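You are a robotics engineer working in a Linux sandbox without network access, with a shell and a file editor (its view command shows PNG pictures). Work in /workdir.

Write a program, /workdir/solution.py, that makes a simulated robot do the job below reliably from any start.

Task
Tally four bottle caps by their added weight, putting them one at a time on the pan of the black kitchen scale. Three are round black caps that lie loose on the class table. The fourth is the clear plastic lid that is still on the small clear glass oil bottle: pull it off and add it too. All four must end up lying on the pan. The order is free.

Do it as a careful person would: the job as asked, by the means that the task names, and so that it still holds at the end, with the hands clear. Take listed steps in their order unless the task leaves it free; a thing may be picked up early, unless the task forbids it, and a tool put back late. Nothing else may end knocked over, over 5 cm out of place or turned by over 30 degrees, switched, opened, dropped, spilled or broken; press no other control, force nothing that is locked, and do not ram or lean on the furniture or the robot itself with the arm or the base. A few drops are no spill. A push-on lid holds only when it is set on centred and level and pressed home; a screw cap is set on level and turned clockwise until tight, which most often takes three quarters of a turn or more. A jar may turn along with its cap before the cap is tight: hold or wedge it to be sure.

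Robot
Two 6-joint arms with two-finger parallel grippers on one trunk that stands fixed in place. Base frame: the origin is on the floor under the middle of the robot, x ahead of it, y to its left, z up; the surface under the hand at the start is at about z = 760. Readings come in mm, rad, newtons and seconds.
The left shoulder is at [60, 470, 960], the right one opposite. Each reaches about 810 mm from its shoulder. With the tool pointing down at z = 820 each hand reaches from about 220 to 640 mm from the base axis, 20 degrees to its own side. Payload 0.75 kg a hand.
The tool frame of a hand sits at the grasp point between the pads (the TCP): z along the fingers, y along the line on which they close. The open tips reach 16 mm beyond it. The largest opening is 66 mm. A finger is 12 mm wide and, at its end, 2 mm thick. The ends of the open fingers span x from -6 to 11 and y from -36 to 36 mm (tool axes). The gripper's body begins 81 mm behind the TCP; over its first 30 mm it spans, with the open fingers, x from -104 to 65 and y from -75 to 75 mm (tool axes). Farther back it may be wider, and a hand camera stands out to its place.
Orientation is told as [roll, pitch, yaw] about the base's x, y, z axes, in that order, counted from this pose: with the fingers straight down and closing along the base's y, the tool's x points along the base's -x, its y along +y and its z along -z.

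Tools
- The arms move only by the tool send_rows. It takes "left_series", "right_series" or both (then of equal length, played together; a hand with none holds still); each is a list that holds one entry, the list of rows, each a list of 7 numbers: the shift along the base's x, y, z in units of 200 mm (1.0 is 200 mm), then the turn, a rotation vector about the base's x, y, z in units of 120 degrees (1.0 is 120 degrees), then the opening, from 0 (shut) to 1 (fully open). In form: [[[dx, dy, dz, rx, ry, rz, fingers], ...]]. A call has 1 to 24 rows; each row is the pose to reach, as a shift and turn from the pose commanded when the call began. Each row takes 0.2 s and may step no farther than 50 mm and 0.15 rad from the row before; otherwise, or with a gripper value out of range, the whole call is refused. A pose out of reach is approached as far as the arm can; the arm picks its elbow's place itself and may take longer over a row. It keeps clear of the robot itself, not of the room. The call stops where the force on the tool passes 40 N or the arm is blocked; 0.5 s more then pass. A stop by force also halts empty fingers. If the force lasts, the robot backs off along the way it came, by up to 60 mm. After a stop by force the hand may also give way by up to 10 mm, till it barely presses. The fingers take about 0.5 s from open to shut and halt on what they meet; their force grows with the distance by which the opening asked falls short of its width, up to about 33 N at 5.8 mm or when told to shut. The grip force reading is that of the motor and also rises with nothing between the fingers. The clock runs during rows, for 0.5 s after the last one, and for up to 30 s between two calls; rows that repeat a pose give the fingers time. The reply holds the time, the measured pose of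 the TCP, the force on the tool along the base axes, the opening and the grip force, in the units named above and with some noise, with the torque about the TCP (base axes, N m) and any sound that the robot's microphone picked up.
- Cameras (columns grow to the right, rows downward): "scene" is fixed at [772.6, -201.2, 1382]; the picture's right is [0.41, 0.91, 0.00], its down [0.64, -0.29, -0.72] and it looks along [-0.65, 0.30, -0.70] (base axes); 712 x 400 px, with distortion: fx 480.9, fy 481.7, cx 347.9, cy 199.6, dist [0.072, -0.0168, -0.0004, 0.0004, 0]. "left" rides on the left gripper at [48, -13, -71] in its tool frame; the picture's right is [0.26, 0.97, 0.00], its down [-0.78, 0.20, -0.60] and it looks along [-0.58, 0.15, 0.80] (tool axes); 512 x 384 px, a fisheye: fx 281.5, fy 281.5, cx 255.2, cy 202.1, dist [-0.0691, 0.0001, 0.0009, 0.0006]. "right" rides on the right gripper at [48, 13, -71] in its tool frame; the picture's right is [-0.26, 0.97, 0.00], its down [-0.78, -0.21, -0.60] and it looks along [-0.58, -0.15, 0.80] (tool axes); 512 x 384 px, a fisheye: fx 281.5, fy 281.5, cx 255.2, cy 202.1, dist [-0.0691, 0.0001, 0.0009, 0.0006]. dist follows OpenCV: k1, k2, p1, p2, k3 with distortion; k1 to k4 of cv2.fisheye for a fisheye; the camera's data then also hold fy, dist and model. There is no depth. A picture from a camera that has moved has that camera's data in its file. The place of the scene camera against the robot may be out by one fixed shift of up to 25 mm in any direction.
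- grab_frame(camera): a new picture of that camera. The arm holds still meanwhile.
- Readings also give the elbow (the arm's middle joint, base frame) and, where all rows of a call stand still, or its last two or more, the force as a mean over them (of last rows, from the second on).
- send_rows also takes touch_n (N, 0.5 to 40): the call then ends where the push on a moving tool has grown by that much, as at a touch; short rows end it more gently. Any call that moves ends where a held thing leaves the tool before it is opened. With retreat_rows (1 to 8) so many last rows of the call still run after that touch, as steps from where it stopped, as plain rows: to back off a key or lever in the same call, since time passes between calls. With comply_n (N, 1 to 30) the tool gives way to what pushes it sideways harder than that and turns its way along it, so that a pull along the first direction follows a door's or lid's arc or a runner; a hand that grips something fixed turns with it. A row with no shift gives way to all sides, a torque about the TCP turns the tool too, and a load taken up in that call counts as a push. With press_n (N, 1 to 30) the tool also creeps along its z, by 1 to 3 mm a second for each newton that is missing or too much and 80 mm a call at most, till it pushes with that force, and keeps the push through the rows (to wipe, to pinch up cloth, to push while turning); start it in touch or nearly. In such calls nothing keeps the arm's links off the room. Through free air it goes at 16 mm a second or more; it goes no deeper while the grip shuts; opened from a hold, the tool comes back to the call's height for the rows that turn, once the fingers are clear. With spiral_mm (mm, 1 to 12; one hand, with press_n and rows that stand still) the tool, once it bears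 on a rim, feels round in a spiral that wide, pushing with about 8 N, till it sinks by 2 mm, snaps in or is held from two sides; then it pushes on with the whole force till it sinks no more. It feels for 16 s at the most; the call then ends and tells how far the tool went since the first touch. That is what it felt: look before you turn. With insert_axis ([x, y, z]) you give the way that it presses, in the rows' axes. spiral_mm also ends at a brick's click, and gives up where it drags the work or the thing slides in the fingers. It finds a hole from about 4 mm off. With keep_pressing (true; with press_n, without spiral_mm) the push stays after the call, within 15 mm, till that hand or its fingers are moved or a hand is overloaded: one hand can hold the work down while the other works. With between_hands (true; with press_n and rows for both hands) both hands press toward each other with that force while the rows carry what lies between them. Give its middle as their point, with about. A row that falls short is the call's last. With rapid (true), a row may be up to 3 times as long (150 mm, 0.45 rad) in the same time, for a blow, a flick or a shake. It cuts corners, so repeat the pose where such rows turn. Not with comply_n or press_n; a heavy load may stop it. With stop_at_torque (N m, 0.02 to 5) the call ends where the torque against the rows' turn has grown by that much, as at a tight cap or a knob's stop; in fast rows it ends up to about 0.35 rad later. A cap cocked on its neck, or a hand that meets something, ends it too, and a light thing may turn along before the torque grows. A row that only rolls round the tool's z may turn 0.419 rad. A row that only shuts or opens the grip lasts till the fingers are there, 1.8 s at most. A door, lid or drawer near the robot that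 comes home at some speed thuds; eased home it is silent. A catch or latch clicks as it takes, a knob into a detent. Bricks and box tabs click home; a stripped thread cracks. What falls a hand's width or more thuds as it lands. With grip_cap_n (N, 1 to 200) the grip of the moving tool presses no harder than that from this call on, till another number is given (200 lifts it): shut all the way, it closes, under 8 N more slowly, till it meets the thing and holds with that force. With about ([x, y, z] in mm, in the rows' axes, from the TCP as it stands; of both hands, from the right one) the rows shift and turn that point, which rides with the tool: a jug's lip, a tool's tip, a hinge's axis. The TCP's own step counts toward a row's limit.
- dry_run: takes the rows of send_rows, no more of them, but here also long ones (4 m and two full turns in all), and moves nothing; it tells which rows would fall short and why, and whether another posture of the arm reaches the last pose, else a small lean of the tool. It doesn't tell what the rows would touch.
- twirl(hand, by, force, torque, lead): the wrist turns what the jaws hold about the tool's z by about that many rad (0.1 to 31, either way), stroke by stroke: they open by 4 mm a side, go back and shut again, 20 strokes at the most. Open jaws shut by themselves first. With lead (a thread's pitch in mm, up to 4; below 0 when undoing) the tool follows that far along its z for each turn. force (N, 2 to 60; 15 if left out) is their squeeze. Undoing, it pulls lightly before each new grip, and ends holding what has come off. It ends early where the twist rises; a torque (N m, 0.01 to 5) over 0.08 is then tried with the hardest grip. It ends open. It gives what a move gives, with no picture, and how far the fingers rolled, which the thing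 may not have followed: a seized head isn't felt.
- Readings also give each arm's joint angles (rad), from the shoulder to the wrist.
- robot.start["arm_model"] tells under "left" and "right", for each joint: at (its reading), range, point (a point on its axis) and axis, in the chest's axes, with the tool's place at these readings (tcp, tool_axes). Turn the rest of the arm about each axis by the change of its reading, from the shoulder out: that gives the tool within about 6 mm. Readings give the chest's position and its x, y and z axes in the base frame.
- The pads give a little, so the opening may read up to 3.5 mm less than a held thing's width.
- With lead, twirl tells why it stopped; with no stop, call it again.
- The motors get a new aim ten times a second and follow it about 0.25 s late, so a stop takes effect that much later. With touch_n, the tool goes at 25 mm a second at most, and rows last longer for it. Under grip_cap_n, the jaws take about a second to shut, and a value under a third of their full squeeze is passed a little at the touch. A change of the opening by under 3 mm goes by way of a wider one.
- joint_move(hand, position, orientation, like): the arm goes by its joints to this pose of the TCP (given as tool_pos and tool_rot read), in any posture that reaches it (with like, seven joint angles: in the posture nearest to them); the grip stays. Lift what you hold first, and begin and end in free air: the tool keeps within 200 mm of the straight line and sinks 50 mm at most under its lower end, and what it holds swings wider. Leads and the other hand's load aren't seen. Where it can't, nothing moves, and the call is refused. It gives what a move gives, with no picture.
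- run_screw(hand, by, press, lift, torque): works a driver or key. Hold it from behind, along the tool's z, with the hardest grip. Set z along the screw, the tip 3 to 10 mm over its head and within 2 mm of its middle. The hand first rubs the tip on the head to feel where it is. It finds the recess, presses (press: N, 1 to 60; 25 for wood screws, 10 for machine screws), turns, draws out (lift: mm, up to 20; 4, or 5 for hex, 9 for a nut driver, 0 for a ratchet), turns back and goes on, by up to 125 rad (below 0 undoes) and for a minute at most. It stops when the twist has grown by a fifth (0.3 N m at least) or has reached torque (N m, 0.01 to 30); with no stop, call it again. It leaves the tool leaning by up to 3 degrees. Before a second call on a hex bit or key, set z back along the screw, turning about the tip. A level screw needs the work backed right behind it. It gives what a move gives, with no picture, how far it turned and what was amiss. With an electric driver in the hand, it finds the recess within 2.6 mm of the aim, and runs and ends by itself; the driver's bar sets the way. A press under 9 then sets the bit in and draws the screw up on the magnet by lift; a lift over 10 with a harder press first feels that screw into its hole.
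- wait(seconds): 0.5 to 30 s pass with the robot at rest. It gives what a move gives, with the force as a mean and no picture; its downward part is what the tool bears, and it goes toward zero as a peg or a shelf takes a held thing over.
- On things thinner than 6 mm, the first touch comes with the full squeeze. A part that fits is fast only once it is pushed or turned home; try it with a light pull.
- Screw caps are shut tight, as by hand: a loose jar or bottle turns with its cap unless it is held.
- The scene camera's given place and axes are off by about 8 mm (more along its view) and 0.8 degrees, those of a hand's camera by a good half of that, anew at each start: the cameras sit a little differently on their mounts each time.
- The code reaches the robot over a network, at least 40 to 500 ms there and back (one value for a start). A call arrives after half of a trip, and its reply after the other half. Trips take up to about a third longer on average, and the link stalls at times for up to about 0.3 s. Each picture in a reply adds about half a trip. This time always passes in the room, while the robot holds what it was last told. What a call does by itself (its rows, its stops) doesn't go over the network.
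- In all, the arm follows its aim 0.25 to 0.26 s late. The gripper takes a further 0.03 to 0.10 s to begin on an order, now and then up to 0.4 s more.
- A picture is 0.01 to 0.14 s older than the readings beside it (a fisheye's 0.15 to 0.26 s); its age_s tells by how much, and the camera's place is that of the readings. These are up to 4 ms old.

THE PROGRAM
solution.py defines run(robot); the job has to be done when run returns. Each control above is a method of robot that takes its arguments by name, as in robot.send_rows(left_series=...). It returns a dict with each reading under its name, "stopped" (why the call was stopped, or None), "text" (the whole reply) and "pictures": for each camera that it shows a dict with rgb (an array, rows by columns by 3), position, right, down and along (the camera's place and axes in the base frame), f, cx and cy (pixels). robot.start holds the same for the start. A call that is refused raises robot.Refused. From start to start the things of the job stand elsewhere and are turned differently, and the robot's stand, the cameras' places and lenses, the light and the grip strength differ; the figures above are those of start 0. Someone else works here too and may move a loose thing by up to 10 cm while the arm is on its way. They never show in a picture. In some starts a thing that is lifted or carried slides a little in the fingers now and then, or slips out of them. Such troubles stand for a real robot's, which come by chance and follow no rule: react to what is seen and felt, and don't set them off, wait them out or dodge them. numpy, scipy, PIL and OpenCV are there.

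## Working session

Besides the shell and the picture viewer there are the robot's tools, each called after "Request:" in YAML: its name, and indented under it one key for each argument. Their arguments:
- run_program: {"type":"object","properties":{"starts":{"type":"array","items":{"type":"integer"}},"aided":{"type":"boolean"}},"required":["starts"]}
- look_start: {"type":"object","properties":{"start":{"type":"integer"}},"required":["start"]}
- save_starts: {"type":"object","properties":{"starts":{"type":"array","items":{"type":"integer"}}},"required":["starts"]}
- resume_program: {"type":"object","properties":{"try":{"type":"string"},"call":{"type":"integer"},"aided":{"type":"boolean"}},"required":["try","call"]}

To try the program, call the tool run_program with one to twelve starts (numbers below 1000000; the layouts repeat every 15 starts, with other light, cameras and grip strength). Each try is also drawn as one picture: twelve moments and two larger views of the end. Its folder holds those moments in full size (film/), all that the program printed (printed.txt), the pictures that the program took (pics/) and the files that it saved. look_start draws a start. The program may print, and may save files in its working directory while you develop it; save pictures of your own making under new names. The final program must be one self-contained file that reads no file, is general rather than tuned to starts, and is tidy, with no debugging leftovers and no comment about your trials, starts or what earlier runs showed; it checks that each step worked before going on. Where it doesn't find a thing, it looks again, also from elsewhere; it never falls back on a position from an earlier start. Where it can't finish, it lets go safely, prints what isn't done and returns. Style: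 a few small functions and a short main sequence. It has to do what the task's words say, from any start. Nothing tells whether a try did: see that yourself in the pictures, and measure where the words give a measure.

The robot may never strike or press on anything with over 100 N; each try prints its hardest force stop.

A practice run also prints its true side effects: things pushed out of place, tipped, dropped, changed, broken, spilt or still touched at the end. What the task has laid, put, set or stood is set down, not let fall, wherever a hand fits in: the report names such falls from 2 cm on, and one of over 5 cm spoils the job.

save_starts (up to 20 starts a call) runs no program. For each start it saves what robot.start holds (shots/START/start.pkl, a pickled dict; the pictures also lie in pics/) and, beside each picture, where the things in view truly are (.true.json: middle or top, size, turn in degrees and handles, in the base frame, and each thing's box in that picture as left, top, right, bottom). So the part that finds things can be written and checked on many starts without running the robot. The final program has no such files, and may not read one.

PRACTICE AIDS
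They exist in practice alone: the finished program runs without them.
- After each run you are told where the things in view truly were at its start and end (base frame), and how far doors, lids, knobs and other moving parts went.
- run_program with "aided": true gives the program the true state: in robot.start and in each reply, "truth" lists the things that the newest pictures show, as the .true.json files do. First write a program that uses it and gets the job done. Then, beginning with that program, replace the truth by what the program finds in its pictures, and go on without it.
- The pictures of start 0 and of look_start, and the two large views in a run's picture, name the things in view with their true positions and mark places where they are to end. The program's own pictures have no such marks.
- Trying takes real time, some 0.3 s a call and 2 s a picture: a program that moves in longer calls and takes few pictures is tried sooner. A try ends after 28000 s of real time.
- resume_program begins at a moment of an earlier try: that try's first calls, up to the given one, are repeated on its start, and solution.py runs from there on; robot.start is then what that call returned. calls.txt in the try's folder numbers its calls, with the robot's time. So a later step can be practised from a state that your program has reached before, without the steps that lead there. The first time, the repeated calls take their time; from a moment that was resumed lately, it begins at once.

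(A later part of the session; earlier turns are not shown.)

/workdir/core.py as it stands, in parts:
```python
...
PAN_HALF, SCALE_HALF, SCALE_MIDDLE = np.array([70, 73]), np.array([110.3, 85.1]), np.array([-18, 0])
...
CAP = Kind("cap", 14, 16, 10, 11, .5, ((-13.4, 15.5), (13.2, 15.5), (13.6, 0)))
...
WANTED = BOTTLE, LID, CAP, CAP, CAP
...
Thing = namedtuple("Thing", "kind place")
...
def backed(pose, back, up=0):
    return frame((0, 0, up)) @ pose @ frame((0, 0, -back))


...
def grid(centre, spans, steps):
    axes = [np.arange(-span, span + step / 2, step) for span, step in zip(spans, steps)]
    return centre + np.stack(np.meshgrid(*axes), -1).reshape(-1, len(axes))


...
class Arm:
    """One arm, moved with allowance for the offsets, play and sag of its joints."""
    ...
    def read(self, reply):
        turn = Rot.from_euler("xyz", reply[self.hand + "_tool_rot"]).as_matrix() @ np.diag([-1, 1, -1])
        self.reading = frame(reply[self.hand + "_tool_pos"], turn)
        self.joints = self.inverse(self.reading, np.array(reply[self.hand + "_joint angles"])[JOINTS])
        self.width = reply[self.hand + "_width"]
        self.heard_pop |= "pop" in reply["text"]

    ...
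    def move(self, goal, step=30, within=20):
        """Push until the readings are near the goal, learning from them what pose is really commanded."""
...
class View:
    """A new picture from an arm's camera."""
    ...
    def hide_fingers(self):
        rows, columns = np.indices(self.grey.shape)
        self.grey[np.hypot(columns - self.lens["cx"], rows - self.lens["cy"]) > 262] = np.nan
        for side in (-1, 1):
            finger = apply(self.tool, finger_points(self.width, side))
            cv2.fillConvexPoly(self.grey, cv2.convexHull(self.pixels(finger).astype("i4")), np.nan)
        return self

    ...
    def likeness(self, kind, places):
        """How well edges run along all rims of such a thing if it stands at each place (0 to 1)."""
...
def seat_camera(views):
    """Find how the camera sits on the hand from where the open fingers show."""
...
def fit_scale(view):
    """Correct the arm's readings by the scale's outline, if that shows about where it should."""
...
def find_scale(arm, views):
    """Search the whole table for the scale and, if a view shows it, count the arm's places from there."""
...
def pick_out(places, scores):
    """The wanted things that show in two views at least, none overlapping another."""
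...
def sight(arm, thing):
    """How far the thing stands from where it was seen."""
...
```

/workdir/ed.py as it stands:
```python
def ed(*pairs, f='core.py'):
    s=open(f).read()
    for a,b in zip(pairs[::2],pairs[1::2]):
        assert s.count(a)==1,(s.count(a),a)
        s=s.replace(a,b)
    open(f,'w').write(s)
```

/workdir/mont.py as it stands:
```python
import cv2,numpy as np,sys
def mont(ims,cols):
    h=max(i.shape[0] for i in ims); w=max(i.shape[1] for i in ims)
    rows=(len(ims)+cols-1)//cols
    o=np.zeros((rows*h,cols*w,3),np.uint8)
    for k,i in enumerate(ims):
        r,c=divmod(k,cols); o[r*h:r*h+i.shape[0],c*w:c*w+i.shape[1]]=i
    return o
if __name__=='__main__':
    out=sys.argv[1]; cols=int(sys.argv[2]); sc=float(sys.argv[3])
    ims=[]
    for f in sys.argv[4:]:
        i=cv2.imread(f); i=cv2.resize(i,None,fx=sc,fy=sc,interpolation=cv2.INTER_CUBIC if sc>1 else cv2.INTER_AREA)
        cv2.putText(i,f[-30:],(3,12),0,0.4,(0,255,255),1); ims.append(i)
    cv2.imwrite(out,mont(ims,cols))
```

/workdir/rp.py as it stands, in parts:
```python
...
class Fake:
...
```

```bash
cd /workdir && python - <<'E'
from ed import ed
ed('arm.move(backed(pose, 80), 10)','arm.move(backed(pose, 80, 15), 10)')
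E
cat > d10.py <<'E'
from rp import *; import warnings; warnings.simplefilter('error')
st,L=pickle.load(open('runs/018_start104/log.pkl','rb')); R=Fake(); R.start=st
for name,f in ('black',lambda x:0*x),('white',lambda x:0*x+255),('noise',lambda x:np.random.randint(0,255,x.shape).astype('u1')),('flip',lambda x:x[::-1].copy()):
    a=Arm(R,'left'); c,r,s,k=copy.deepcopy(L[4]); r['pictures'][c]['rgb']=f(r['pictures'][c]['rgb']); R.r=r; a.read(s); a.__dict__.update(k)
    v=View(a).hide_fingers(); places=grid(SCALE_MIDDLE,(168,240),(2,2))
    out=[fit_scale(v),find_scale(a,[v]),len(pick_out(places,{k:[v.likeness(k,places)]*2 for k in WANTED}))]
    for g in (lambda:seat_camera([View(a)]),lambda:sight(a,Thing(CAP,np.array([-48,120]))),lambda:sight(a,Thing(CAP,np.array([-900,120])))):
        try: g(); out.append('passed')
        except Setback as e: out.append('setback')
    print(name,out)
E
python d10.py; python -m pyflakes core.py 2>&1 | head -3; awk 'length>120' core.py; wc -l core.py; sed -n '1,52p;165,240p' core.py
```

```text
black [np.False_, False, 0, 'setback', 'setback', 'setback']
white [np.False_, False, 0, 'setback', 'setback', 'setback']
noise [np.False_, False, 0, 'setback', 'setback', 'setback']
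flip [np.False_, False, 0, 'setback', 'setback', 'setback']
python3.13: No module named pyflakes
637 core.py
"""Put three black caps and the oil bottle's clear lid on the pan of the kitchen scale, one at a time.

Places are in mm from the middle of the pan, heights from the floor, headings and pitches in degrees.
The arms' readings are inexact, so each arm corrects them whenever its camera sees the scale.
"""
import copy
import itertools
from collections import namedtuple

import cv2
import numpy as np
from numpy.linalg import inv, norm
from scipy.spatial.transform import Rotation as Rot

# Sizes of the things. A rim is (radius, height) of a half circle: the near half, or the far one if negative.
TABLE, PAN_TOP = 762, 780
PAN_HALF, SCALE_HALF, SCALE_MIDDLE = np.array([70, 73]), np.array([110.3, 85.1]), np.array([-18, 0])
Kind = namedtuple("Kind", "name radius height grip_height grip_depth least_likeness rims")
CAP = Kind("cap", 14, 16, 10, 11, .5, ((-13.4, 15.5), (13.2, 15.5), (13.6, 0)))
LID = Kind("lid", 23.5, 10, 11, 11, .5, ((-23.6, 9.5), (23.3, 9.5), (23.5, .5)))
BOTTLE = Kind("bottle", 24.5, 94, 44, 6, .36, ((-19.5, 93), (24, 40), (23.2, 2)))
LID_ON_BOTTLE = LID._replace(rims=((-23.5, 93), (23.2, 93), (24, 84.5)))
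WANTED = BOTTLE, LID, CAP, CAP, CAP

OPEN = 66
WRIST_REACH = 590
STRETCHED_ELBOW = .9  # rad
DROOP = 10  # of the tool below its command
JOINTS = [0, 1, 3, 4, 5, 6]  # those that move
PLAY = np.array([2.6, 18.3, 6.6, 2.0, 3.3, 3.5]) / 1e3  # rad
SAG = np.array([0, .066, 0, 0, 0, 0]) / 1e3  # rad per mm of reach
FINGER_EDGES = np.array([[(-1.7, 33.4, 13.2), (-16.3, 37.5, -25.5), (-1, 0, 0)],  # from, to, lighter side
                         [(1.0, 33.0, 15.3), (8.0, 33.0, 15.3), (0, -1, 0)],
                         [(9.1, 37.1, 13.3), (13.8, 46.5, -9.3), (1, 0, 0)],
                         [(1.5, 35.4, -4.7), (-4.7, 37.1, -21.7), (-1, 0, 0)],
                         [(2.9, 35.7, -4.4), (4.5, 36.6, -13.0), (1, 0, 0)]])

# Spreads of a correction: six joint offsets, three camera tilts, and the scale's x, y, z and yaw.
FIRST_DOUBT = np.array([.8, .6, .6, 2.5, 2, 2.5, .4, .4, .4, 0, 0, 1.5, 0])
DRIFT = np.array([.03, .03, .03, .3, .3, .3, 0, 0, 0, .3, .3, .2, .05])
NEWLY_FOUND = np.array([0, 0, 0, 0, 0, 0, 0, 0, 0, 25, 25, 0, 6])

OVERVIEWS = ((290, 120, 1010, -35, 68), (240, 90, 1070, -22, 68),  # x, y, z, heading, pitch
             (270, 40, 1040, -15, 72), (325, 60, 1030, -20, 74))
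LOOKOUTS = (((-18, 0, -35, 72, 290, 10), (-18, 0, 0, 70, 240, OPEN)),  # x, y, swing, pitch, distance, opening
            ((-80, 40, -35, 75, 270, OPEN), (-50, 90, 0, 72, 250, OPEN), (-18, 0, 25, 54, 220, OPEN)))
WAY_IN = (120, 30), (70, 0), (35, 0)  # back, up
TURNS = 0, -10, 10, -20, 20, -30, 30, -45, 45, -60, 60

Thing = namedtuple("Thing", "kind place")
Grip = namedtuple("Grip", "arm kind pose swing pitch")

        return pose, np.hstack([np.cross(axes, pose[:3, 3] - pivots), axes]).T

    def inverse(self, goal, joints):
        for _ in range(30):
            pose, jacobian = self.forward(joints)
            step = np.linalg.lstsq(jacobian, difference(pose, goal), rcond=2e-5)[0]
            if abs(step).max() < 1e-4:
                break
            joints = joints + step * min(1, .3 / abs(step).max())
        return joints

    def read(self, reply):
        turn = Rot.from_euler("xyz", reply[self.hand + "_tool_rot"]).as_matrix() @ np.diag([-1, 1, -1])
        self.reading = frame(reply[self.hand + "_tool_pos"], turn)
        self.joints = self.inverse(self.reading, np.array(reply[self.hand + "_joint angles"])[JOINTS])
        self.width = reply[self.hand + "_width"]
        self.heard_pop |= "pop" in reply["text"]

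    @property
    def pose(self):
        return self.base @ self.forward(self.joints + self.offsets)[0]

    def distance(self, goal):
        return norm(goal[:3, 3] - self.pose[:3, 3])

    def corrected(self, change):
        tilt = frame(turn=Rot.from_rotvec(change[6:9], degrees=True).as_matrix())
        return self.offsets + np.radians(change[:6]), tilt @ self.mount, yawed(*change[9:]) @ self.base

    def order(self, joints):
        """The pose to command so that the joints, sagging under their weight, stand at these angles."""
        wrist = backed(self.forward(joints)[0], 200)
        return self.forward(joints - SAG * norm(wrist[:2, 3] - self.pivots[1, :2]))[0]

    def heading(self, point):
        x, y, _ = point - apply(self.base, self.pivots[1])
        return np.degrees(np.arctan2(y, x))

    def aimed(self, point, swing, pitch):
        """The tool at the point, heading away from the shoulder but swung inward."""
        return aimed(point, self.heading(point) - swing * self.side, pitch)

    def reaches(self, goal):
        """Whether the pose is within the joints' ranges, with neither elbow nor wrist straight."""
        goal = inv(self.base) @ goal
        if norm(backed(goal, 200)[:3, 3] - self.pivots[1]) > WRIST_REACH:
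            return False
        joints = self.inverse(goal, self.home) - self.offsets
        return abs(joints[4]) > .2 and (np.clip(joints, *self.limits.T) == joints).all()

    def send(self, poses):
        for first in range(0, len(poses), 24):
            part = poses[first:first + 24]
            rows = [difference(self.command, pose) / np.repeat([200, np.radians(120)], 3) for pose in part]
            series = [[[*row.tolist(), self.opening / OPEN] for row in rows]]
            reply = self.robot.send_rows(**{self.hand + "_series": series})
            self.read(reply)
            if reply["stopped"]:
                self.command = backed(self.order(self.joints), 0, -DROOP)
                raise Setback(reply["stopped"])
            self.command = part[-1]

    def push(self, goal, step):
        """Go straight toward the goal, leading each joint by its play until it is there."""
        joints, path, distance = self.joints + self.offsets, [], self.distance(goal)
        for pose in between(self.pose, goal, step):
            before, joints = joints, self.inverse(inv(self.base) @ pose, joints)
            path.append(joints + PLAY * np.clip((joints - before) / .0005, -1, 1))
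        try:
            self.send([self.order(each - self.offsets) for each in path + [path[-1], path[-1], joints]])
        except Setback:
            # Near full stretch the joints' friction reads as a large force: go on as long as the arm gets ahead.
            if self.joints[2] > STRETCHED_ELBOW or self.distance(goal) > distance - 2:
                raise
            self.push(goal, step)
Exception ignored in: <_io.FileIO name='runs/018_start104/log.pkl' mode='rb' closefd=True>
Traceback (most recent call last):
  File "/workdir/d10.py", line 2, in <module>
    st,L=pickle.load(open('runs/018_start104/log.pkl','rb')); R=Fake(); R.start=st
ResourceWarning: unclosed file <_io.BufferedReader name='runs/018_start104/log.pkl'>
```

```bash
cd /workdir && cp core.py solution.py && wc -l solution.py && cat solution.py
```

```text
637 solution.py
"""Put three black caps and the oil bottle's clear lid on the pan of the kitchen scale, one at a time.

Places are in mm from the middle of the pan, heights from the floor, headings and pitches in degrees.
The arms' readings are inexact, so each arm corrects them whenever its camera sees the scale.
"""
import copy
import itertools
from collections import namedtuple

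import cv2
import numpy as np
from numpy.linalg import inv, norm
from scipy.spatial.transform import Rotation as Rot

# Sizes of the things. A rim is (radius, height) of a half circle: the near half, or the far one if negative.
TABLE, PAN_TOP = 762, 780
PAN_HALF, SCALE_HALF, SCALE_MIDDLE = np.array([70, 73]), np.array([110.3, 85.1]), np.array([-18, 0])
Kind = namedtuple("Kind", "name radius height grip_height grip_depth least_likeness rims")
CAP = Kind("cap", 14, 16, 10, 11, .5, ((-13.4, 15.5), (13.2, 15.5), (13.6, 0)))
LID = Kind("lid", 23.5, 10, 11, 11, .5, ((-23.6, 9.5), (23.3, 9.5), (23.5, .5)))
BOTTLE = Kind("bottle", 24.5, 94, 44, 6, .36, ((-19.5, 93), (24, 40), (23.2, 2)))
LID_ON_BOTTLE = LID._replace(rims=((-23.5, 93), (23.2, 93), (24, 84.5)))
WANTED = BOTTLE, LID, CAP, CAP, CAP

OPEN = 66
WRIST_REACH = 590
STRETCHED_ELBOW = .9  # rad
DROOP = 10  # of the tool below its command
JOINTS = [0, 1, 3, 4, 5, 6]  # those that move
PLAY = np.array([2.6, 18.3, 6.6, 2.0, 3.3, 3.5]) / 1e3  # rad
SAG = np.array([0, .066, 0, 0, 0, 0]) / 1e3  # rad per mm of reach
FINGER_EDGES = np.array([[(-1.7, 33.4, 13.2), (-16.3, 37.5, -25.5), (-1, 0, 0)],  # from, to, lighter side
                         [(1.0, 33.0, 15.3), (8.0, 33.0, 15.3), (0, -1, 0)],
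                         [(9.1, 37.1, 13.3), (13.8, 46.5, -9.3), (1, 0, 0)],
                         [(1.5, 35.4, -4.7), (-4.7, 37.1, -21.7), (-1, 0, 0)],
                         [(2.9, 35.7, -4.4), (4.5, 36.6, -13.0), (1, 0, 0)]])

# Spreads of a correction: six joint offsets, three camera tilts, and the scale's x, y, z and yaw.
FIRST_DOUBT = np.array([.8, .6, .6, 2.5, 2, 2.5, .4, .4, .4, 0, 0, 1.5, 0])
DRIFT = np.array([.03, .03, .03, .3, .3, .3, 0, 0, 0, .3, .3, .2, .05])
NEWLY_FOUND = np.array([0, 0, 0, 0, 0, 0, 0, 0, 0, 25, 25, 0, 6])

OVERVIEWS = ((290, 120, 1010, -35, 68), (240, 90, 1070, -22, 68),  # x, y, z, heading, pitch
             (270, 40, 1040, -15, 72), (325, 60, 1030, -20, 74))
LOOKOUTS = (((-18, 0, -35, 72, 290, 10), (-18, 0, 0, 70, 240, OPEN)),  # x, y, swing, pitch, distance, opening
            ((-80, 40, -35, 75, 270, OPEN), (-50, 90, 0, 72, 250, OPEN), (-18, 0, 25, 54, 220, OPEN)))
WAY_IN = (120, 30), (70, 0), (35, 0)  # back, up
TURNS = 0, -10, 10, -20, 20, -30, 30, -45, 45, -60, 60

Thing = namedtuple("Thing", "kind place")
Grip = namedtuple("Grip", "arm kind pose swing pitch")


class Setback(Exception):
    """A step did not work."""


# ---------------------------------------------------------------- geometry

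def frame(position=(0, 0, 0), turn=np.eye(3)):
    pose = np.eye(4)
    pose[:3, :3], pose[:3, 3] = turn, position
    return pose


def yawed(x, y, z, yaw):
    return frame((x, y, z), Rot.from_euler("z", yaw, degrees=True).as_matrix())


def aimed(point, heading, pitch):
    """The tool at the point, its fingers along the heading and sloping down by the pitch."""
    return frame(point, Rot.from_euler("yz", [pitch + 90, heading], degrees=True).as_matrix())


def backed(pose, back, up=0):
    return frame((0, 0, up)) @ pose @ frame((0, 0, -back))


def apply(pose, points):
    return np.asarray(points) @ pose[:3, :3].T + pose[:3, 3]


def difference(start, end):
    turn = Rot.from_matrix(end[:3, :3] @ start[:3, :3].T)
    return np.r_[end[:3, 3] - start[:3, 3], turn.as_rotvec()]


def blend(start, end, share):
    shift, turn = np.split(share * difference(start, end), 2)
    return frame(start[:3, 3] + shift, Rot.from_rotvec(turn).as_matrix() @ start[:3, :3])


def between(start, end, step):
    shift, turn = np.split(difference(start, end), 2)
    count = int(max(norm(shift) / step, norm(turn) / .08)) + 1
    return [blend(start, end, (index + 1) / count) for index in range(count)]


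def grid(centre, spans, steps):
    axes = [np.arange(-span, span + step / 2, step) for span, step in zip(spans, steps)]
    return centre + np.stack(np.meshgrid(*axes), -1).reshape(-1, len(axes))


def surface(places):
    return np.where((abs(places - SCALE_MIDDLE) < SCALE_HALF).all(-1), PAN_TOP, TABLE)


def finger_points(width, side):
    tip = [(x, y, 17) for x in (-2, 11) for y in (-1, 3)]
    root = [(x, y, -55) for x in (-30, 23) for y in (5, 33)]
    return (np.linspace(tip, root, 8).reshape(-1, 3) + [0, width / 2, 0]) * [1, side, 1]


def hand_points(width):
    rail, camera = grid((0, 0, -93), (24, 75, 12), (12, 15, 24)), grid((50, 0, -80), (15, 28, 12), (15, 14, 24))
    housing = grid((-80, 0, -92), (25, 24, 0), (12.5, 12, 1))
    return np.vstack([finger_points(width, -1), finger_points(width, 1), rail, camera, housing])


def rounded_box(half_x, half_y, radius, count):
    angle = np.arange(count) * 2 * np.pi / count
    ray = np.c_[np.cos(angle), np.sin(angle), 0 * angle]
    border = ray / abs(ray).max(1, keepdims=True) * [half_x, half_y, 0]
    core = np.clip(border, [radius - half_x, radius - half_y, 0], [half_x - radius, half_y - radius, 0])
    outward = (border - core) / norm(border - core, axis=1, keepdims=True)
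    return core + radius * outward, outward


def scale_outline(places):
    """Points round the scale and its display, and the way to their lighter side, for each (x, y, yaw)."""
    body, outward = rounded_box(*SCALE_HALF, 22, 90)
    display, darker = rounded_box(11.7, 29.7, 1, 30)
    points = np.vstack([body + (*SCALE_MIDDLE, PAN_TOP - 1), display + (-104, 0, PAN_TOP)])
    turns = Rot.from_euler("z", -places[:, 2:], degrees=True).as_matrix()
    return points @ turns + places[:, None] * [1, 1, 0], np.vstack([outward, -darker]) @ turns


# ---------------------------------------------------------------- arms and cameras

class Arm:
    """One arm, moved with allowance for the offsets, play and sag of its joints."""

    def __init__(self, robot, hand):
        self.robot, self.hand, self.side = robot, hand, 1 if hand == "left" else -1
        model, chest = robot.start["arm_model"][hand], np.array(robot.start["chest position"])
        self.home, axes, self.limits = (np.array(model[key])[JOINTS] for key in ("at", "axis", "range"))
        self.axes = axes / norm(axes, axis=1, keepdims=True)
        self.pivots = np.array(model["point"])[JOINTS] + chest
        self.tool = frame(model["tcp"] + chest, Rot.from_matrix(np.transpose(model["tool_axes"])).as_matrix())
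        self.offsets, self.mount, self.base = np.zeros(6), np.eye(4), np.eye(4)
        self.doubt, self.has_bearings = np.diag(FIRST_DOUBT ** 2), False
        self.opening, self.resting_poses, self.heard_pop = OPEN, [], False
        self.read(robot.start)
        self.command = self.order(self.joints)

    def forward(self, joints):
        """The tool's pose and Jacobian."""
        chain, axes, pivots = np.eye(4), [], []
        turns = Rot.from_rotvec(self.axes * (joints - self.home)[:, None]).as_matrix()
        for axis, pivot, turn in zip(self.axes, self.pivots, turns):
            axes.append(chain[:3, :3] @ axis)
            pivots.append(apply(chain, pivot))
            chain = chain @ frame(pivot - turn @ pivot, turn)
        pose = chain @ self.tool
        return pose, np.hstack([np.cross(axes, pose[:3, 3] - pivots), axes]).T

    def inverse(self, goal, joints):
        for _ in range(30):
            pose, jacobian = self.forward(joints)
            step = np.linalg.lstsq(jacobian, difference(pose, goal), rcond=2e-5)[0]
            if abs(step).max() < 1e-4:
                break
            joints = joints + step * min(1, .3 / abs(step).max())
        return joints

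    def read(self, reply):
        turn = Rot.from_euler("xyz", reply[self.hand + "_tool_rot"]).as_matrix() @ np.diag([-1, 1, -1])
        self.reading = frame(reply[self.hand + "_tool_pos"], turn)
        self.joints = self.inverse(self.reading, np.array(reply[self.hand + "_joint angles"])[JOINTS])
        self.width = reply[self.hand + "_width"]
        self.heard_pop |= "pop" in reply["text"]

    @property
    def pose(self):
        return self.base @ self.forward(self.joints + self.offsets)[0]

    def distance(self, goal):
        return norm(goal[:3, 3] - self.pose[:3, 3])

    def corrected(self, change):
        tilt = frame(turn=Rot.from_rotvec(change[6:9], degrees=True).as_matrix())
        return self.offsets + np.radians(change[:6]), tilt @ self.mount, yawed(*change[9:]) @ self.base

    def order(self, joints):
        """The pose to command so that the joints, sagging under their weight, stand at these angles."""
        wrist = backed(self.forward(joints)[0], 200)
        return self.forward(joints - SAG * norm(wrist[:2, 3] - self.pivots[1, :2]))[0]

    def heading(self, point):
        x, y, _ = point - apply(self.base, self.pivots[1])
        return np.degrees(np.arctan2(y, x))

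    def aimed(self, point, swing, pitch):
        """The tool at the point, heading away from the shoulder but swung inward."""
        return aimed(point, self.heading(point) - swing * self.side, pitch)

    def reaches(self, goal):
        """Whether the pose is within the joints' ranges, with neither elbow nor wrist straight."""
        goal = inv(self.base) @ goal
        if norm(backed(goal, 200)[:3, 3] - self.pivots[1]) > WRIST_REACH:
            return False
        joints = self.inverse(goal, self.home) - self.offsets
        return abs(joints[4]) > .2 and (np.clip(joints, *self.limits.T) == joints).all()

    def send(self, poses):
        for first in range(0, len(poses), 24):
            part = poses[first:first + 24]
            rows = [difference(self.command, pose) / np.repeat([200, np.radians(120)], 3) for pose in part]
            series = [[[*row.tolist(), self.opening / OPEN] for row in rows]]
            reply = self.robot.send_rows(**{self.hand + "_series": series})
            self.read(reply)
            if reply["stopped"]:
                self.command = backed(self.order(self.joints), 0, -DROOP)
                raise Setback(reply["stopped"])
            self.command = part[-1]

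    def push(self, goal, step):
        """Go straight toward the goal, leading each joint by its play until it is there."""
        joints, path, distance = self.joints + self.offsets, [], self.distance(goal)
        for pose in between(self.pose, goal, step):
            before, joints = joints, self.inverse(inv(self.base) @ pose, joints)
            path.append(joints + PLAY * np.clip((joints - before) / .0005, -1, 1))
        try:
            self.send([self.order(each - self.offsets) for each in path + [path[-1], path[-1], joints]])
        except Setback:
            # Near full stretch the joints' friction reads as a large force: go on as long as the arm gets ahead.
            if self.joints[2] > STRETCHED_ELBOW or self.distance(goal) > distance - 2:
                raise
            self.push(goal, step)

    def move(self, goal, step=30, within=20):
        """Push until the readings are near the goal, learning from them what pose is really commanded."""
        for _ in range(3):
            self.push(goal, step)
            self.command = blend(self.command, self.order(self.joints), .5)
            miss = self.distance(goal)
            if miss < within:
                return
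        if miss > within + 6:
            raise Setback(f"the {self.hand} hand stays {miss:.0f} mm from its goal")

    def grip(self, opening):
        self.opening = opening
        self.send([self.command] * 2)

    def park(self):
        self.move(self.base @ aimed((250, 270 * self.side, 1010), -25 * self.side, 80))


class View:
    """A new picture from an arm's camera."""

    def __init__(self, arm):
        self.arm, self.joints, self.width = arm, arm.joints, arm.width
        self.lens = lens = arm.robot.grab_frame(camera=arm.hand)["pictures"][arm.hand]
        axes = np.transpose([lens["right"], lens["down"], lens["along"]])
        self.seat = inv(arm.reading) @ frame(lens["position"], axes)
        self.grey = cv2.GaussianBlur(lens["rgb"].mean(2, dtype="f4"), (0, 0), .8) + 8
        self.place()

    def place(self, change=0 * DRIFT):
        offsets, mount, base = self.arm.corrected(change)
        self.tool = base @ self.arm.forward(self.joints + offsets)[0]
        self.camera = self.tool @ mount @ self.seat
        return self

    def pixels(self, points):
        lens, ray = self.lens, apply(inv(self.camera), points)
        radius = np.hypot(ray[..., :1], ray[..., 1:2]) + 1e-6
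        angle = np.arctan2(radius, ray[..., 2:])
        bent = angle * np.polyval([*lens["dist"][::-1], 1], angle ** 2)
        return ray[..., :2] / radius * bent * [lens["f"], lens["fy"]] + [lens["cx"], lens["cy"]]

    def hide_fingers(self):
        rows, columns = np.indices(self.grey.shape)
        self.grey[np.hypot(columns - self.lens["cx"], rows - self.lens["cy"]) > 262] = np.nan
        for side in (-1, 1):
            finger = apply(self.tool, finger_points(self.width, side))
            cv2.fillConvexPoly(self.grey, cv2.convexHull(self.pixels(finger).astype("i4")), np.nan)
        return self

    def search(self, outline, places, reach):
        """The place at which the outline best parts dark from light, and how well (up to 1)."""
        scores = []
        for part in np.array_split(places, len(places) // 2000 + 1):
            points, lighter = outline(part)
            light, dark = (sample(self.grey, self.pixels(points + way * lighter)) for way in (reach, -reach))
            scores.extend(np.nan_to_num(np.tanh(4 * np.log(light / dark))).mean(-1))
        return places[np.argmax(scores)], max(scores)

    def edges(self, points, lighter, window):
        """The points with an edge close by in the picture, its pixels, and the way across it."""
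        pixels = self.pixels(points)
        across = (self.pixels(points + np.cross([0, 0, 1], lighter)) - pixels)[:, ::-1] * [1, -1]
        across *= np.sign(((self.pixels(points + lighter) - pixels) * across).sum(1, keepdims=True))
        across /= norm(across, axis=1, keepdims=True)
        steps = np.arange(-window - 1, window + 1.1, .25)
        profile = sample(self.grey, pixels[:, None] + across[:, None] * steps[:, None])
        rise = profile[:, 8:] - profile[:, :-8]
        offset = steps[4:-4][rise.argmax(1)]
        seen = (rise.max(1) > 10) & (abs(offset) < window)
        return points[seen], (pixels + across * (offset[:, None] + .6))[seen], across[seen]

    def misfit(self, points, pixels, across):
        return ((self.pixels(points) - pixels) * across).sum(1)

    def likeness(self, kind, places):
        """How well edges run along all rims of such a thing if it stands at each place (0 to 1)."""
        down, right = np.gradient(np.log(self.grey))
        doubled = np.nan_to_num((right + 1j * down) ** 2 * (1 / (right ** 2 + down ** 2 + 1e-4)))
        field = cv2.GaussianBlur(np.dstack([doubled.real, doubled.imag]).astype("f4"), (0, 0), .9)
        radii, heights = np.transpose(kind.rims)[..., None]
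        spokes, scores = np.r_[0, np.exp(1j * np.linspace(-1.6, 1.6, 15))], []
        for part in np.array_split(places[:, None, None], len(places) // 4000 + 1):
            facing = np.exp(1j * np.angle((self.camera[:2, 3] - part) @ [1, 1j]))
            rims = part @ [1, 1j] + facing * radii * spokes
            pixels = self.pixels(np.stack(np.broadcast_arrays(rims.real, rims.imag, surface(part) + heights), -1))
            rim, chord = pixels[..., 2:-1, :], pixels[..., 3:, :] - pixels[..., 1:-2, :]
            edge = np.sqrt(np.nan_to_num(sample(field, rim)) @ [1, -1j])
            along, across = ((edge * (way @ [1, 1j])).real for way in (chord, rim - pixels[..., :1, :]))
            match = abs(edge) ** 2 / (1 + (9 * along / (across + 1e-9)) ** 4)
            scores.append(np.sqrt(match.mean(2)).mean(1) ** 2)
        return np.concatenate(scores)


def sample(image, pixels):
    flat = pixels.reshape(len(pixels), -1, 2).astype("f4")
    values = cv2.remap(image, flat, None, cv2.INTER_LINEAR, borderValue=np.nan)
    return values.reshape(pixels.shape[:-1] + image.shape[2:])


# ---------------------------------------------------------------- finding the scale

def seat_camera(views):
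    """Find how the camera sits on the hand from where the open fingers show."""
    view = copy.copy(views[0])
    view.grey = np.mean([each.grey for each in views], 0)
    edge = np.linspace(FINGER_EDGES[:, 0], FINGER_EDGES[:, 1], 8).reshape(-1, 3)
    lighter = np.tile(FINGER_EDGES[:, 2], (8, 1))
    points = apply(view.tool, np.vstack([edge, edge * [1, -1, 1]]))
    lighter = np.vstack([lighter, lighter * [1, -1, 1]]) @ view.tool[:3, :3].T
    shift = np.zeros(3)
    for spans, steps, reach in ((10, 10, 22), (1, 1, 2), 1.2), ((1.5, 1.5, 3), (.25, .25, .5), .4):
        shift, score = view.search(lambda shifts: (points - shifts[:, None] @ view.camera[:3, :3].T, lighter),
                                   grid(shift, spans, steps), reach)
    if score < .35:
        raise Setback(f"the {view.arm.hand} camera does not make out its fingers")
    view.arm.mount = view.arm.mount @ frame(view.seat[:3, :3] @ shift)


def slopes(measure, change):
    value = measure(change)
    return value, np.array([measure(change + nudge) - value for nudge in np.eye(len(change)) / 100]) * 100


def rough_fit(view, points, lighter, spread):
    """Narrow down the correction by keeping the trials that best part dark from light."""
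    change, random = 0 * DRIFT, np.random.default_rng(0)
    for reach in 9, 8, 6, 5, 4, 3, 2:
        pairs = np.array([points + reach * lighter, points - reach * lighter])
        pixels, rates = slopes(lambda trial: view.place(trial).pixels(pairs), change)
        trials = random.multivariate_normal(0 * change, spread, 3000)
        grey = sample(view.grey, pixels + np.tensordot(trials, rates, 1))
        best = trials[np.argsort(-np.nansum(np.tanh(2 * np.log(grey[:, 0] / grey[:, 1])), 1))[:50]]
        change, spread = change + best.mean(0), 1.5 * np.cov(best.T)
    return change


def fine_fit(view, points, lighter, change):
    """Draw the outline onto the nearest edges. Gives the support for the correction, itself and its doubt."""
    prior = inv(view.arm.doubt + np.diag(DRIFT ** 2))
    for window in 3, 3, 2, 2, 2:
        edges = view.place(change).edges(points, lighter, window)
        misfit, rates = slopes(lambda trial: view.place(trial).misfit(*edges), change)
        weighted = rates / (1 + misfit ** 2)
        doubt = inv(prior + weighted @ rates.T)
        change = change - doubt @ (weighted @ misfit + prior @ change)
    return (abs(misfit) < 1).sum() - change @ prior @ change / 2, change, doubt


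def fit_scale(view):
    """Correct the arm's readings by the scale's outline, if that shows about where it should."""
    arm = view.arm
    (points,), (lighter,) = scale_outline(np.zeros((1, 3)))
    wall_shows = (((view.place().camera[:3, 3] - points) * lighter).sum(1) > 15) & (points[:, 2] < PAN_TOP)
    points, lighter = points[~wall_shows], lighter[~wall_shows]
    guesses = 0 * DRIFT, rough_fit(view, points, lighter, arm.doubt + np.diag((4 * DRIFT) ** 2))
    support, change, doubt = max((fine_fit(view, points, lighter, guess) for guess in guesses), key=lambda fit: fit[0])
    fits = support > 45
    if fits:
        (arm.offsets, arm.mount, arm.base), arm.doubt = arm.corrected(change), doubt
    view.place()
    return fits


def find_scale(arm, views):
    """Search the whole table for the scale and, if a view shows it, count the arm's places from there."""
    base, doubt = arm.base, arm.doubt
    places = grid(apply(base, (420, 0, 0)) * [1, 1, 0], (200, 250, 60), (8, 8, 6))
    finds = [(view, *view.search(scale_outline, places, 8)) for view in views]
    for view, (x, y, yaw), score in sorted(finds, key=lambda find: -find[2]):
        arm.base, arm.doubt = inv(yawed(x, y, 0, yaw)) @ base, doubt + np.diag(NEWLY_FOUND ** 2)
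        if score > .5 and fit_scale(view):
            return True
    arm.base, arm.doubt = base, doubt
    return False


def get_bearings(arm):
    """Look at the table from several places, and find the fingers and the scale in the pictures."""
    arm.opening, views = OPEN, []
    for x, y, z, heading, pitch in OVERVIEWS:
        arm.move(aimed((x, y * arm.side, z), heading * arm.side, pitch))
        views.append(View(arm))
    seat_camera(views)
    arm.has_bearings = find_scale(arm, [view.place().hide_fingers() for view in views])
    if not arm.has_bearings:
        raise Setback(f"the {arm.hand} camera does not find the scale")


# ---------------------------------------------------------------- finding the things

def look_round(arm, lookouts):
    """Views of the scale and its surroundings."""
    if not arm.has_bearings:
        get_bearings(arm)
    for x, y, swing, pitch, distance, arm.opening in lookouts:
        arm.move(arm.aimed((x, y * arm.side, PAN_TOP), swing, pitch) @ frame((36, 0, -distance)))
        view = View(arm).hide_fingers()
        if fit_scale(view) or find_scale(arm, [view]):
            yield view
    arm.park()


def pick_out(places, scores):
    """The wanted things that show in two views at least, none overlapping another."""
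    things = []
    for kind in WANTED:
        merit = np.sqrt(np.sort(scores[kind], 0)[-2:].prod(0))
        for other in things:
            merit[norm(places - other.place, axis=1) < kind.radius + other.kind.radius - 4] = 0
        if merit.max() > kind.least_likeness:
            things.append(Thing(kind, places[merit.argmax()]))
    return things


def survey(arms):
    """Find the bottle, the caps and the lid if it lies loose. Look from elsewhere if one is missing."""
    places = grid(SCALE_MIDDLE, (168, 240), (2, 2))
    scores = {kind: [np.zeros(len(places))] * 2 for kind in WANTED}
    for lookouts in LOOKOUTS:
        for view in [view for arm in arms for view in look_round(arm, lookouts)]:
            for kind in scores:
                chart = view.likeness(kind, places).reshape(241, -1)
                scores[kind].append(np.maximum(chart, .95 * cv2.dilate(chart, None)).ravel())
        things = pick_out(places, scores)
        if len(things) == len(WANTED):
            break
    return things


def sight(arm, thing):
    """How far the thing stands from where it was seen."""
    shifts = grid(0, (12, 12), (.5, .5))
    scores = View(arm).hide_fingers().likeness(thing.kind, thing.place + shifts)
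    if scores.max() < thing.kind.least_likeness or abs(shifts[scores.argmax()]).max() > 10:
        raise Setback(f"the {thing.kind.name} is not where it was seen")
    return frame((*shifts[scores.argmax()], 0))


def on_pan(thing):
    return (abs(thing.place) + thing.kind.radius < PAN_HALF).all()


# ---------------------------------------------------------------- handling

def opening_for(kind):
    return min(2 * kind.radius + 19, OPEN)


def clearance(points, target, others):
    """How far the points keep from the other things, the scale's side and whatever stands behind the scale."""
    beside = abs(points[:, :2] - SCALE_MIDDLE) - SCALE_HALF
    gaps = [np.maximum(PAN_HALF[0] + 65 - points[:, 0], beside[:, 1])]
    if surface(target[:2]) == TABLE:
        gaps.append(np.maximum(beside.max(1), points[:, 2] - PAN_TOP))
    for kind, place in others:
        above = points[:, 2] - surface(place) - kind.height
        gaps.append(np.maximum(norm(points[:, :2] - place, axis=1) - kind.radius, above))
    return np.min(gaps)


def plan(arms, kind, targets, swing, pitches, others):
    """The first grip at one of the targets that is within reach and has room all along its way."""
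    hand = hand_points(opening_for(kind))
    for room, arm, target, pitch, turn in itertools.product((6, 1), arms, np.array(targets), pitches, TURNS):
        pose = arm.aimed(target, swing + turn, pitch) @ frame((-2, 0, -kind.grip_depth))
        way = [backed(pose, back) for back in range(0, 81, 20)]
        if arm.resting_poses:
            way += between(arm.pose, backed(pose, 0, arm.pose[2, 3] - pose[2, 3]), 20)
        points = np.vstack([apply(each, hand) for each in way])
        if clearance(points, target, others) > room and all(map(arm.reaches, way)):
            return Grip(arm, kind, pose, swing + turn, pitch)
    raise Setback(f"there is no room or reach to handle the {kind.name}")


def check_held(grip):
    if not .8 < grip.arm.width / (2 * grip.kind.radius) < 1.07:
        raise Setback(f"the {grip.kind.name} is not in the {grip.arm.hand} hand")


def take(grip, watcher, thing):
    """Bring the hand in by stages, each aimed anew at the thing through the watcher's camera, and shut it."""
    arm, pose = grip.arm, grip.pose
    arm.opening = opening_for(grip.kind)
    for back, up in WAY_IN:
        arm.move(backed(pose, back, up), 20, 3)
        pose = sight(watcher, thing) @ grip.pose
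    arm.move(pose, 8, 3)
    arm.resting_poses = [pose]
    arm.grip(0)
    check_held(grip)


def let_go(arm):
    """Lower what the hand holds to its newest resting pose, open the fingers, back away and park."""
    if arm.resting_poses and arm.width > 8:
        rest = arm.resting_poses.pop()
        height = arm.pose[2, 3] - rest[2, 3]
        if height > 12:
            arm.move(backed(rest, 0, height), 20, 8)
        if arm.width > 8:
            arm.move(rest, 6, 8)
    if arm.opening == 0:
        arm.resting_poses = []
        arm.grip(min(arm.width + 19, OPEN))
    pose = arm.pose
    if pose[2, 3] < TABLE + 150:
        arm.move(backed(pose, 80, 15), 10)
        arm.move(backed(pose, 120, 50))
    arm.park()


def put_on_pan(grip, others):
    """Set the held thing down on a free spot of the pan, near a corner if it can."""
    arm, kind = grip.arm, grip.kind
    spots = grid(0, (1, 1), (.5, .5)) * (PAN_HALF.min() - kind.radius - 15)
    spots = sorted(spots, key=lambda spot: (-norm(spot), norm(spot - arm.pose[:2, 3])))
    targets = [(*spot, PAN_TOP + kind.grip_height + 2) for spot in spots
               if all(norm(spot - other.place) > kind.radius + other.kind.radius + 8 for other in others)]
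    check_held(grip)
    arm.resting_poses.append(plan([arm], kind, targets, grip.swing, [grip.pitch], others).pose)
    let_go(arm)


def pick_up(arms, thing, others, pitches):
    """Lift a loose cap or lid just high enough to pass over what lies on the pan."""
    floor = surface(thing.place)
    grip = plan(arms, thing.kind, [(*thing.place, floor + thing.kind.grip_height)], 0, pitches, others)
    take(grip, grip.arm, thing)
    grip.arm.move(backed(grip.arm.pose, 0, PAN_TOP + CAP.height + 7 - floor), 10, 5)
    return grip


def pull_lid(arms, bottle, others):
    """Hold the bottle with the farther hand and pull its lid off with the nearer one."""
    puller, holder = arms
    floor = surface(bottle.place)
    targets = [(*bottle.place, floor + BOTTLE.grip_height + higher) for higher in (0, 4, 8, 12)]
    hold = plan([holder], BOTTLE, targets, 22, (35, 30, 25, 45), others)
    lid = (*bottle.place, floor + BOTTLE.height - LID.height / 2)
    opposite = 180 - abs(puller.heading(lid) - holder.heading(lid)) - hold.swing
    grip = plan([puller], LID, [lid], opposite, [50], others)
    puller.move(backed(grip.pose, *WAY_IN[0]))
    for each in hold, grip:
        take(each, puller, Thing(LID_ON_BOTTLE, bottle.place))
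    start = puller.pose
    for lift in 30, 45, 65:
        puller.push(backed(start, 0, lift), 4)
        check_held(hold)
        check_held(grip)
        if puller.pose[2, 3] - start[2, 3] > (22 if puller.heard_pop or holder.heard_pop else 55):
            let_go(holder)
            return grip
    raise Setback("the lid does not come off")


def weigh(arms, thing, things, tries):
    """Put the thing on the pan, at another pitch with each try; of the bottle, its lid."""
    arms = sorted(arms, key=lambda arm: -arm.side * thing.place[1])
    others = [other for other in things if other is not thing]
    if thing.kind is BOTTLE:
        put_on_pan(pull_lid(arms, thing, others), things)
    else:
        put_on_pan(pick_up(arms, thing, others, np.roll((70, 60, 50), tries)), others)


def next_thing(things, tried):
    """What to handle next and how often it was tried: the lid first, but something else after three tries."""
    kinds = [thing.kind for thing in things]
    waiting = [thing for thing in things if (LID not in kinds if thing.kind is BOTTLE else not on_pan(thing))]
    if BOTTLE not in kinds or not waiting:
        raise Setback("not all things are in sight")
    tries = [sum(norm(place - thing.place) < 15 for place in tried) for thing in waiting]
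    return min(zip(waiting, tries), key=lambda choice: choice[1] // 3)


def run(robot):
    arms = Arm(robot, "left"), Arm(robot, "right")
    weighed, tried = [], []
    for rounds_left in reversed(range(16)):
        try:
            for arm in sorted(arms, key=lambda arm: -arm.pose[2, 3]):
                let_go(arm)
            things = survey(arms)
            weighed = [thing.kind for thing in things if thing.kind is not BOTTLE and on_pan(thing)]
            if len(weighed) == 4 or not rounds_left:
                break
            thing, tries = next_thing(things, tried)
            tried.append(thing.place)
            weigh(arms, thing, things, tries)
        except (Setback, robot.Refused) as trouble:
            print(f"Setback: {trouble}.")
    if len(weighed) == 4:
        print("Done: the three caps and the lid lie on the pan.")
    else:
        print(f"Not done: {3 - weighed.count(CAP)} cap(s) and {1 - weighed.count(LID)} lid not seen on the pan.")
```

```bash
cd /workdir && cat ends.py && ls
```

```text
import sys,glob,cv2,numpy as np
from mont import mont
ims=[]
for d in sorted(glob.glob('runs/%s_start*'%sys.argv[1]),key=lambda d:int(d.split('start')[1])):
    f=sorted(glob.glob(d+'/pics/*left.png'))[-1]
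    im=cv2.imread(f)[20:300,70:440].copy(); cv2.putText(im,d[5:],(3,14),0,.5,(0,255,255)); ims.append(im)
cv2.imwrite('v/a.png',mont(ims,4))
a2.py
a3.py
a5.py
a6.py
a7.py
a8.py
b1.py
b2.py
b3.py
b4.py
b5.py
b6.py
base0.py
base1.py
c1.py
c2.py
c3.py
c4.py
c5.py
c6.py
cal.pkl
cal2.pkl
col.py
core.py
core_v1.py
core_v2.py
core_v3.py
d1.py
d10.py
d2.py
d3.py
d4.py
d5.py
d6.py
d7.py
d8.py
d9.py
dev.py
dev_v1.py
e1.py
e2.py
e3.py
e4.py
e5.py
ed.py
ends.py
fault.py
geo.py
kin.py
lib.py
lib_v1.py
m1.py
mont.py
mv.py
odd.py
p1.py
p2.py
p3.py
pics
q1.py
q2.py
q3.py
q4.py
q5.py
reach.py
ref.pkl
rep.py
rp.py
runs
s1.py
s2.py
servo.pkl
shots
sm.py
solution.py
start0
stops.py
t1.py
t2.py
tab.py
task.py
v
watch.pkl
```

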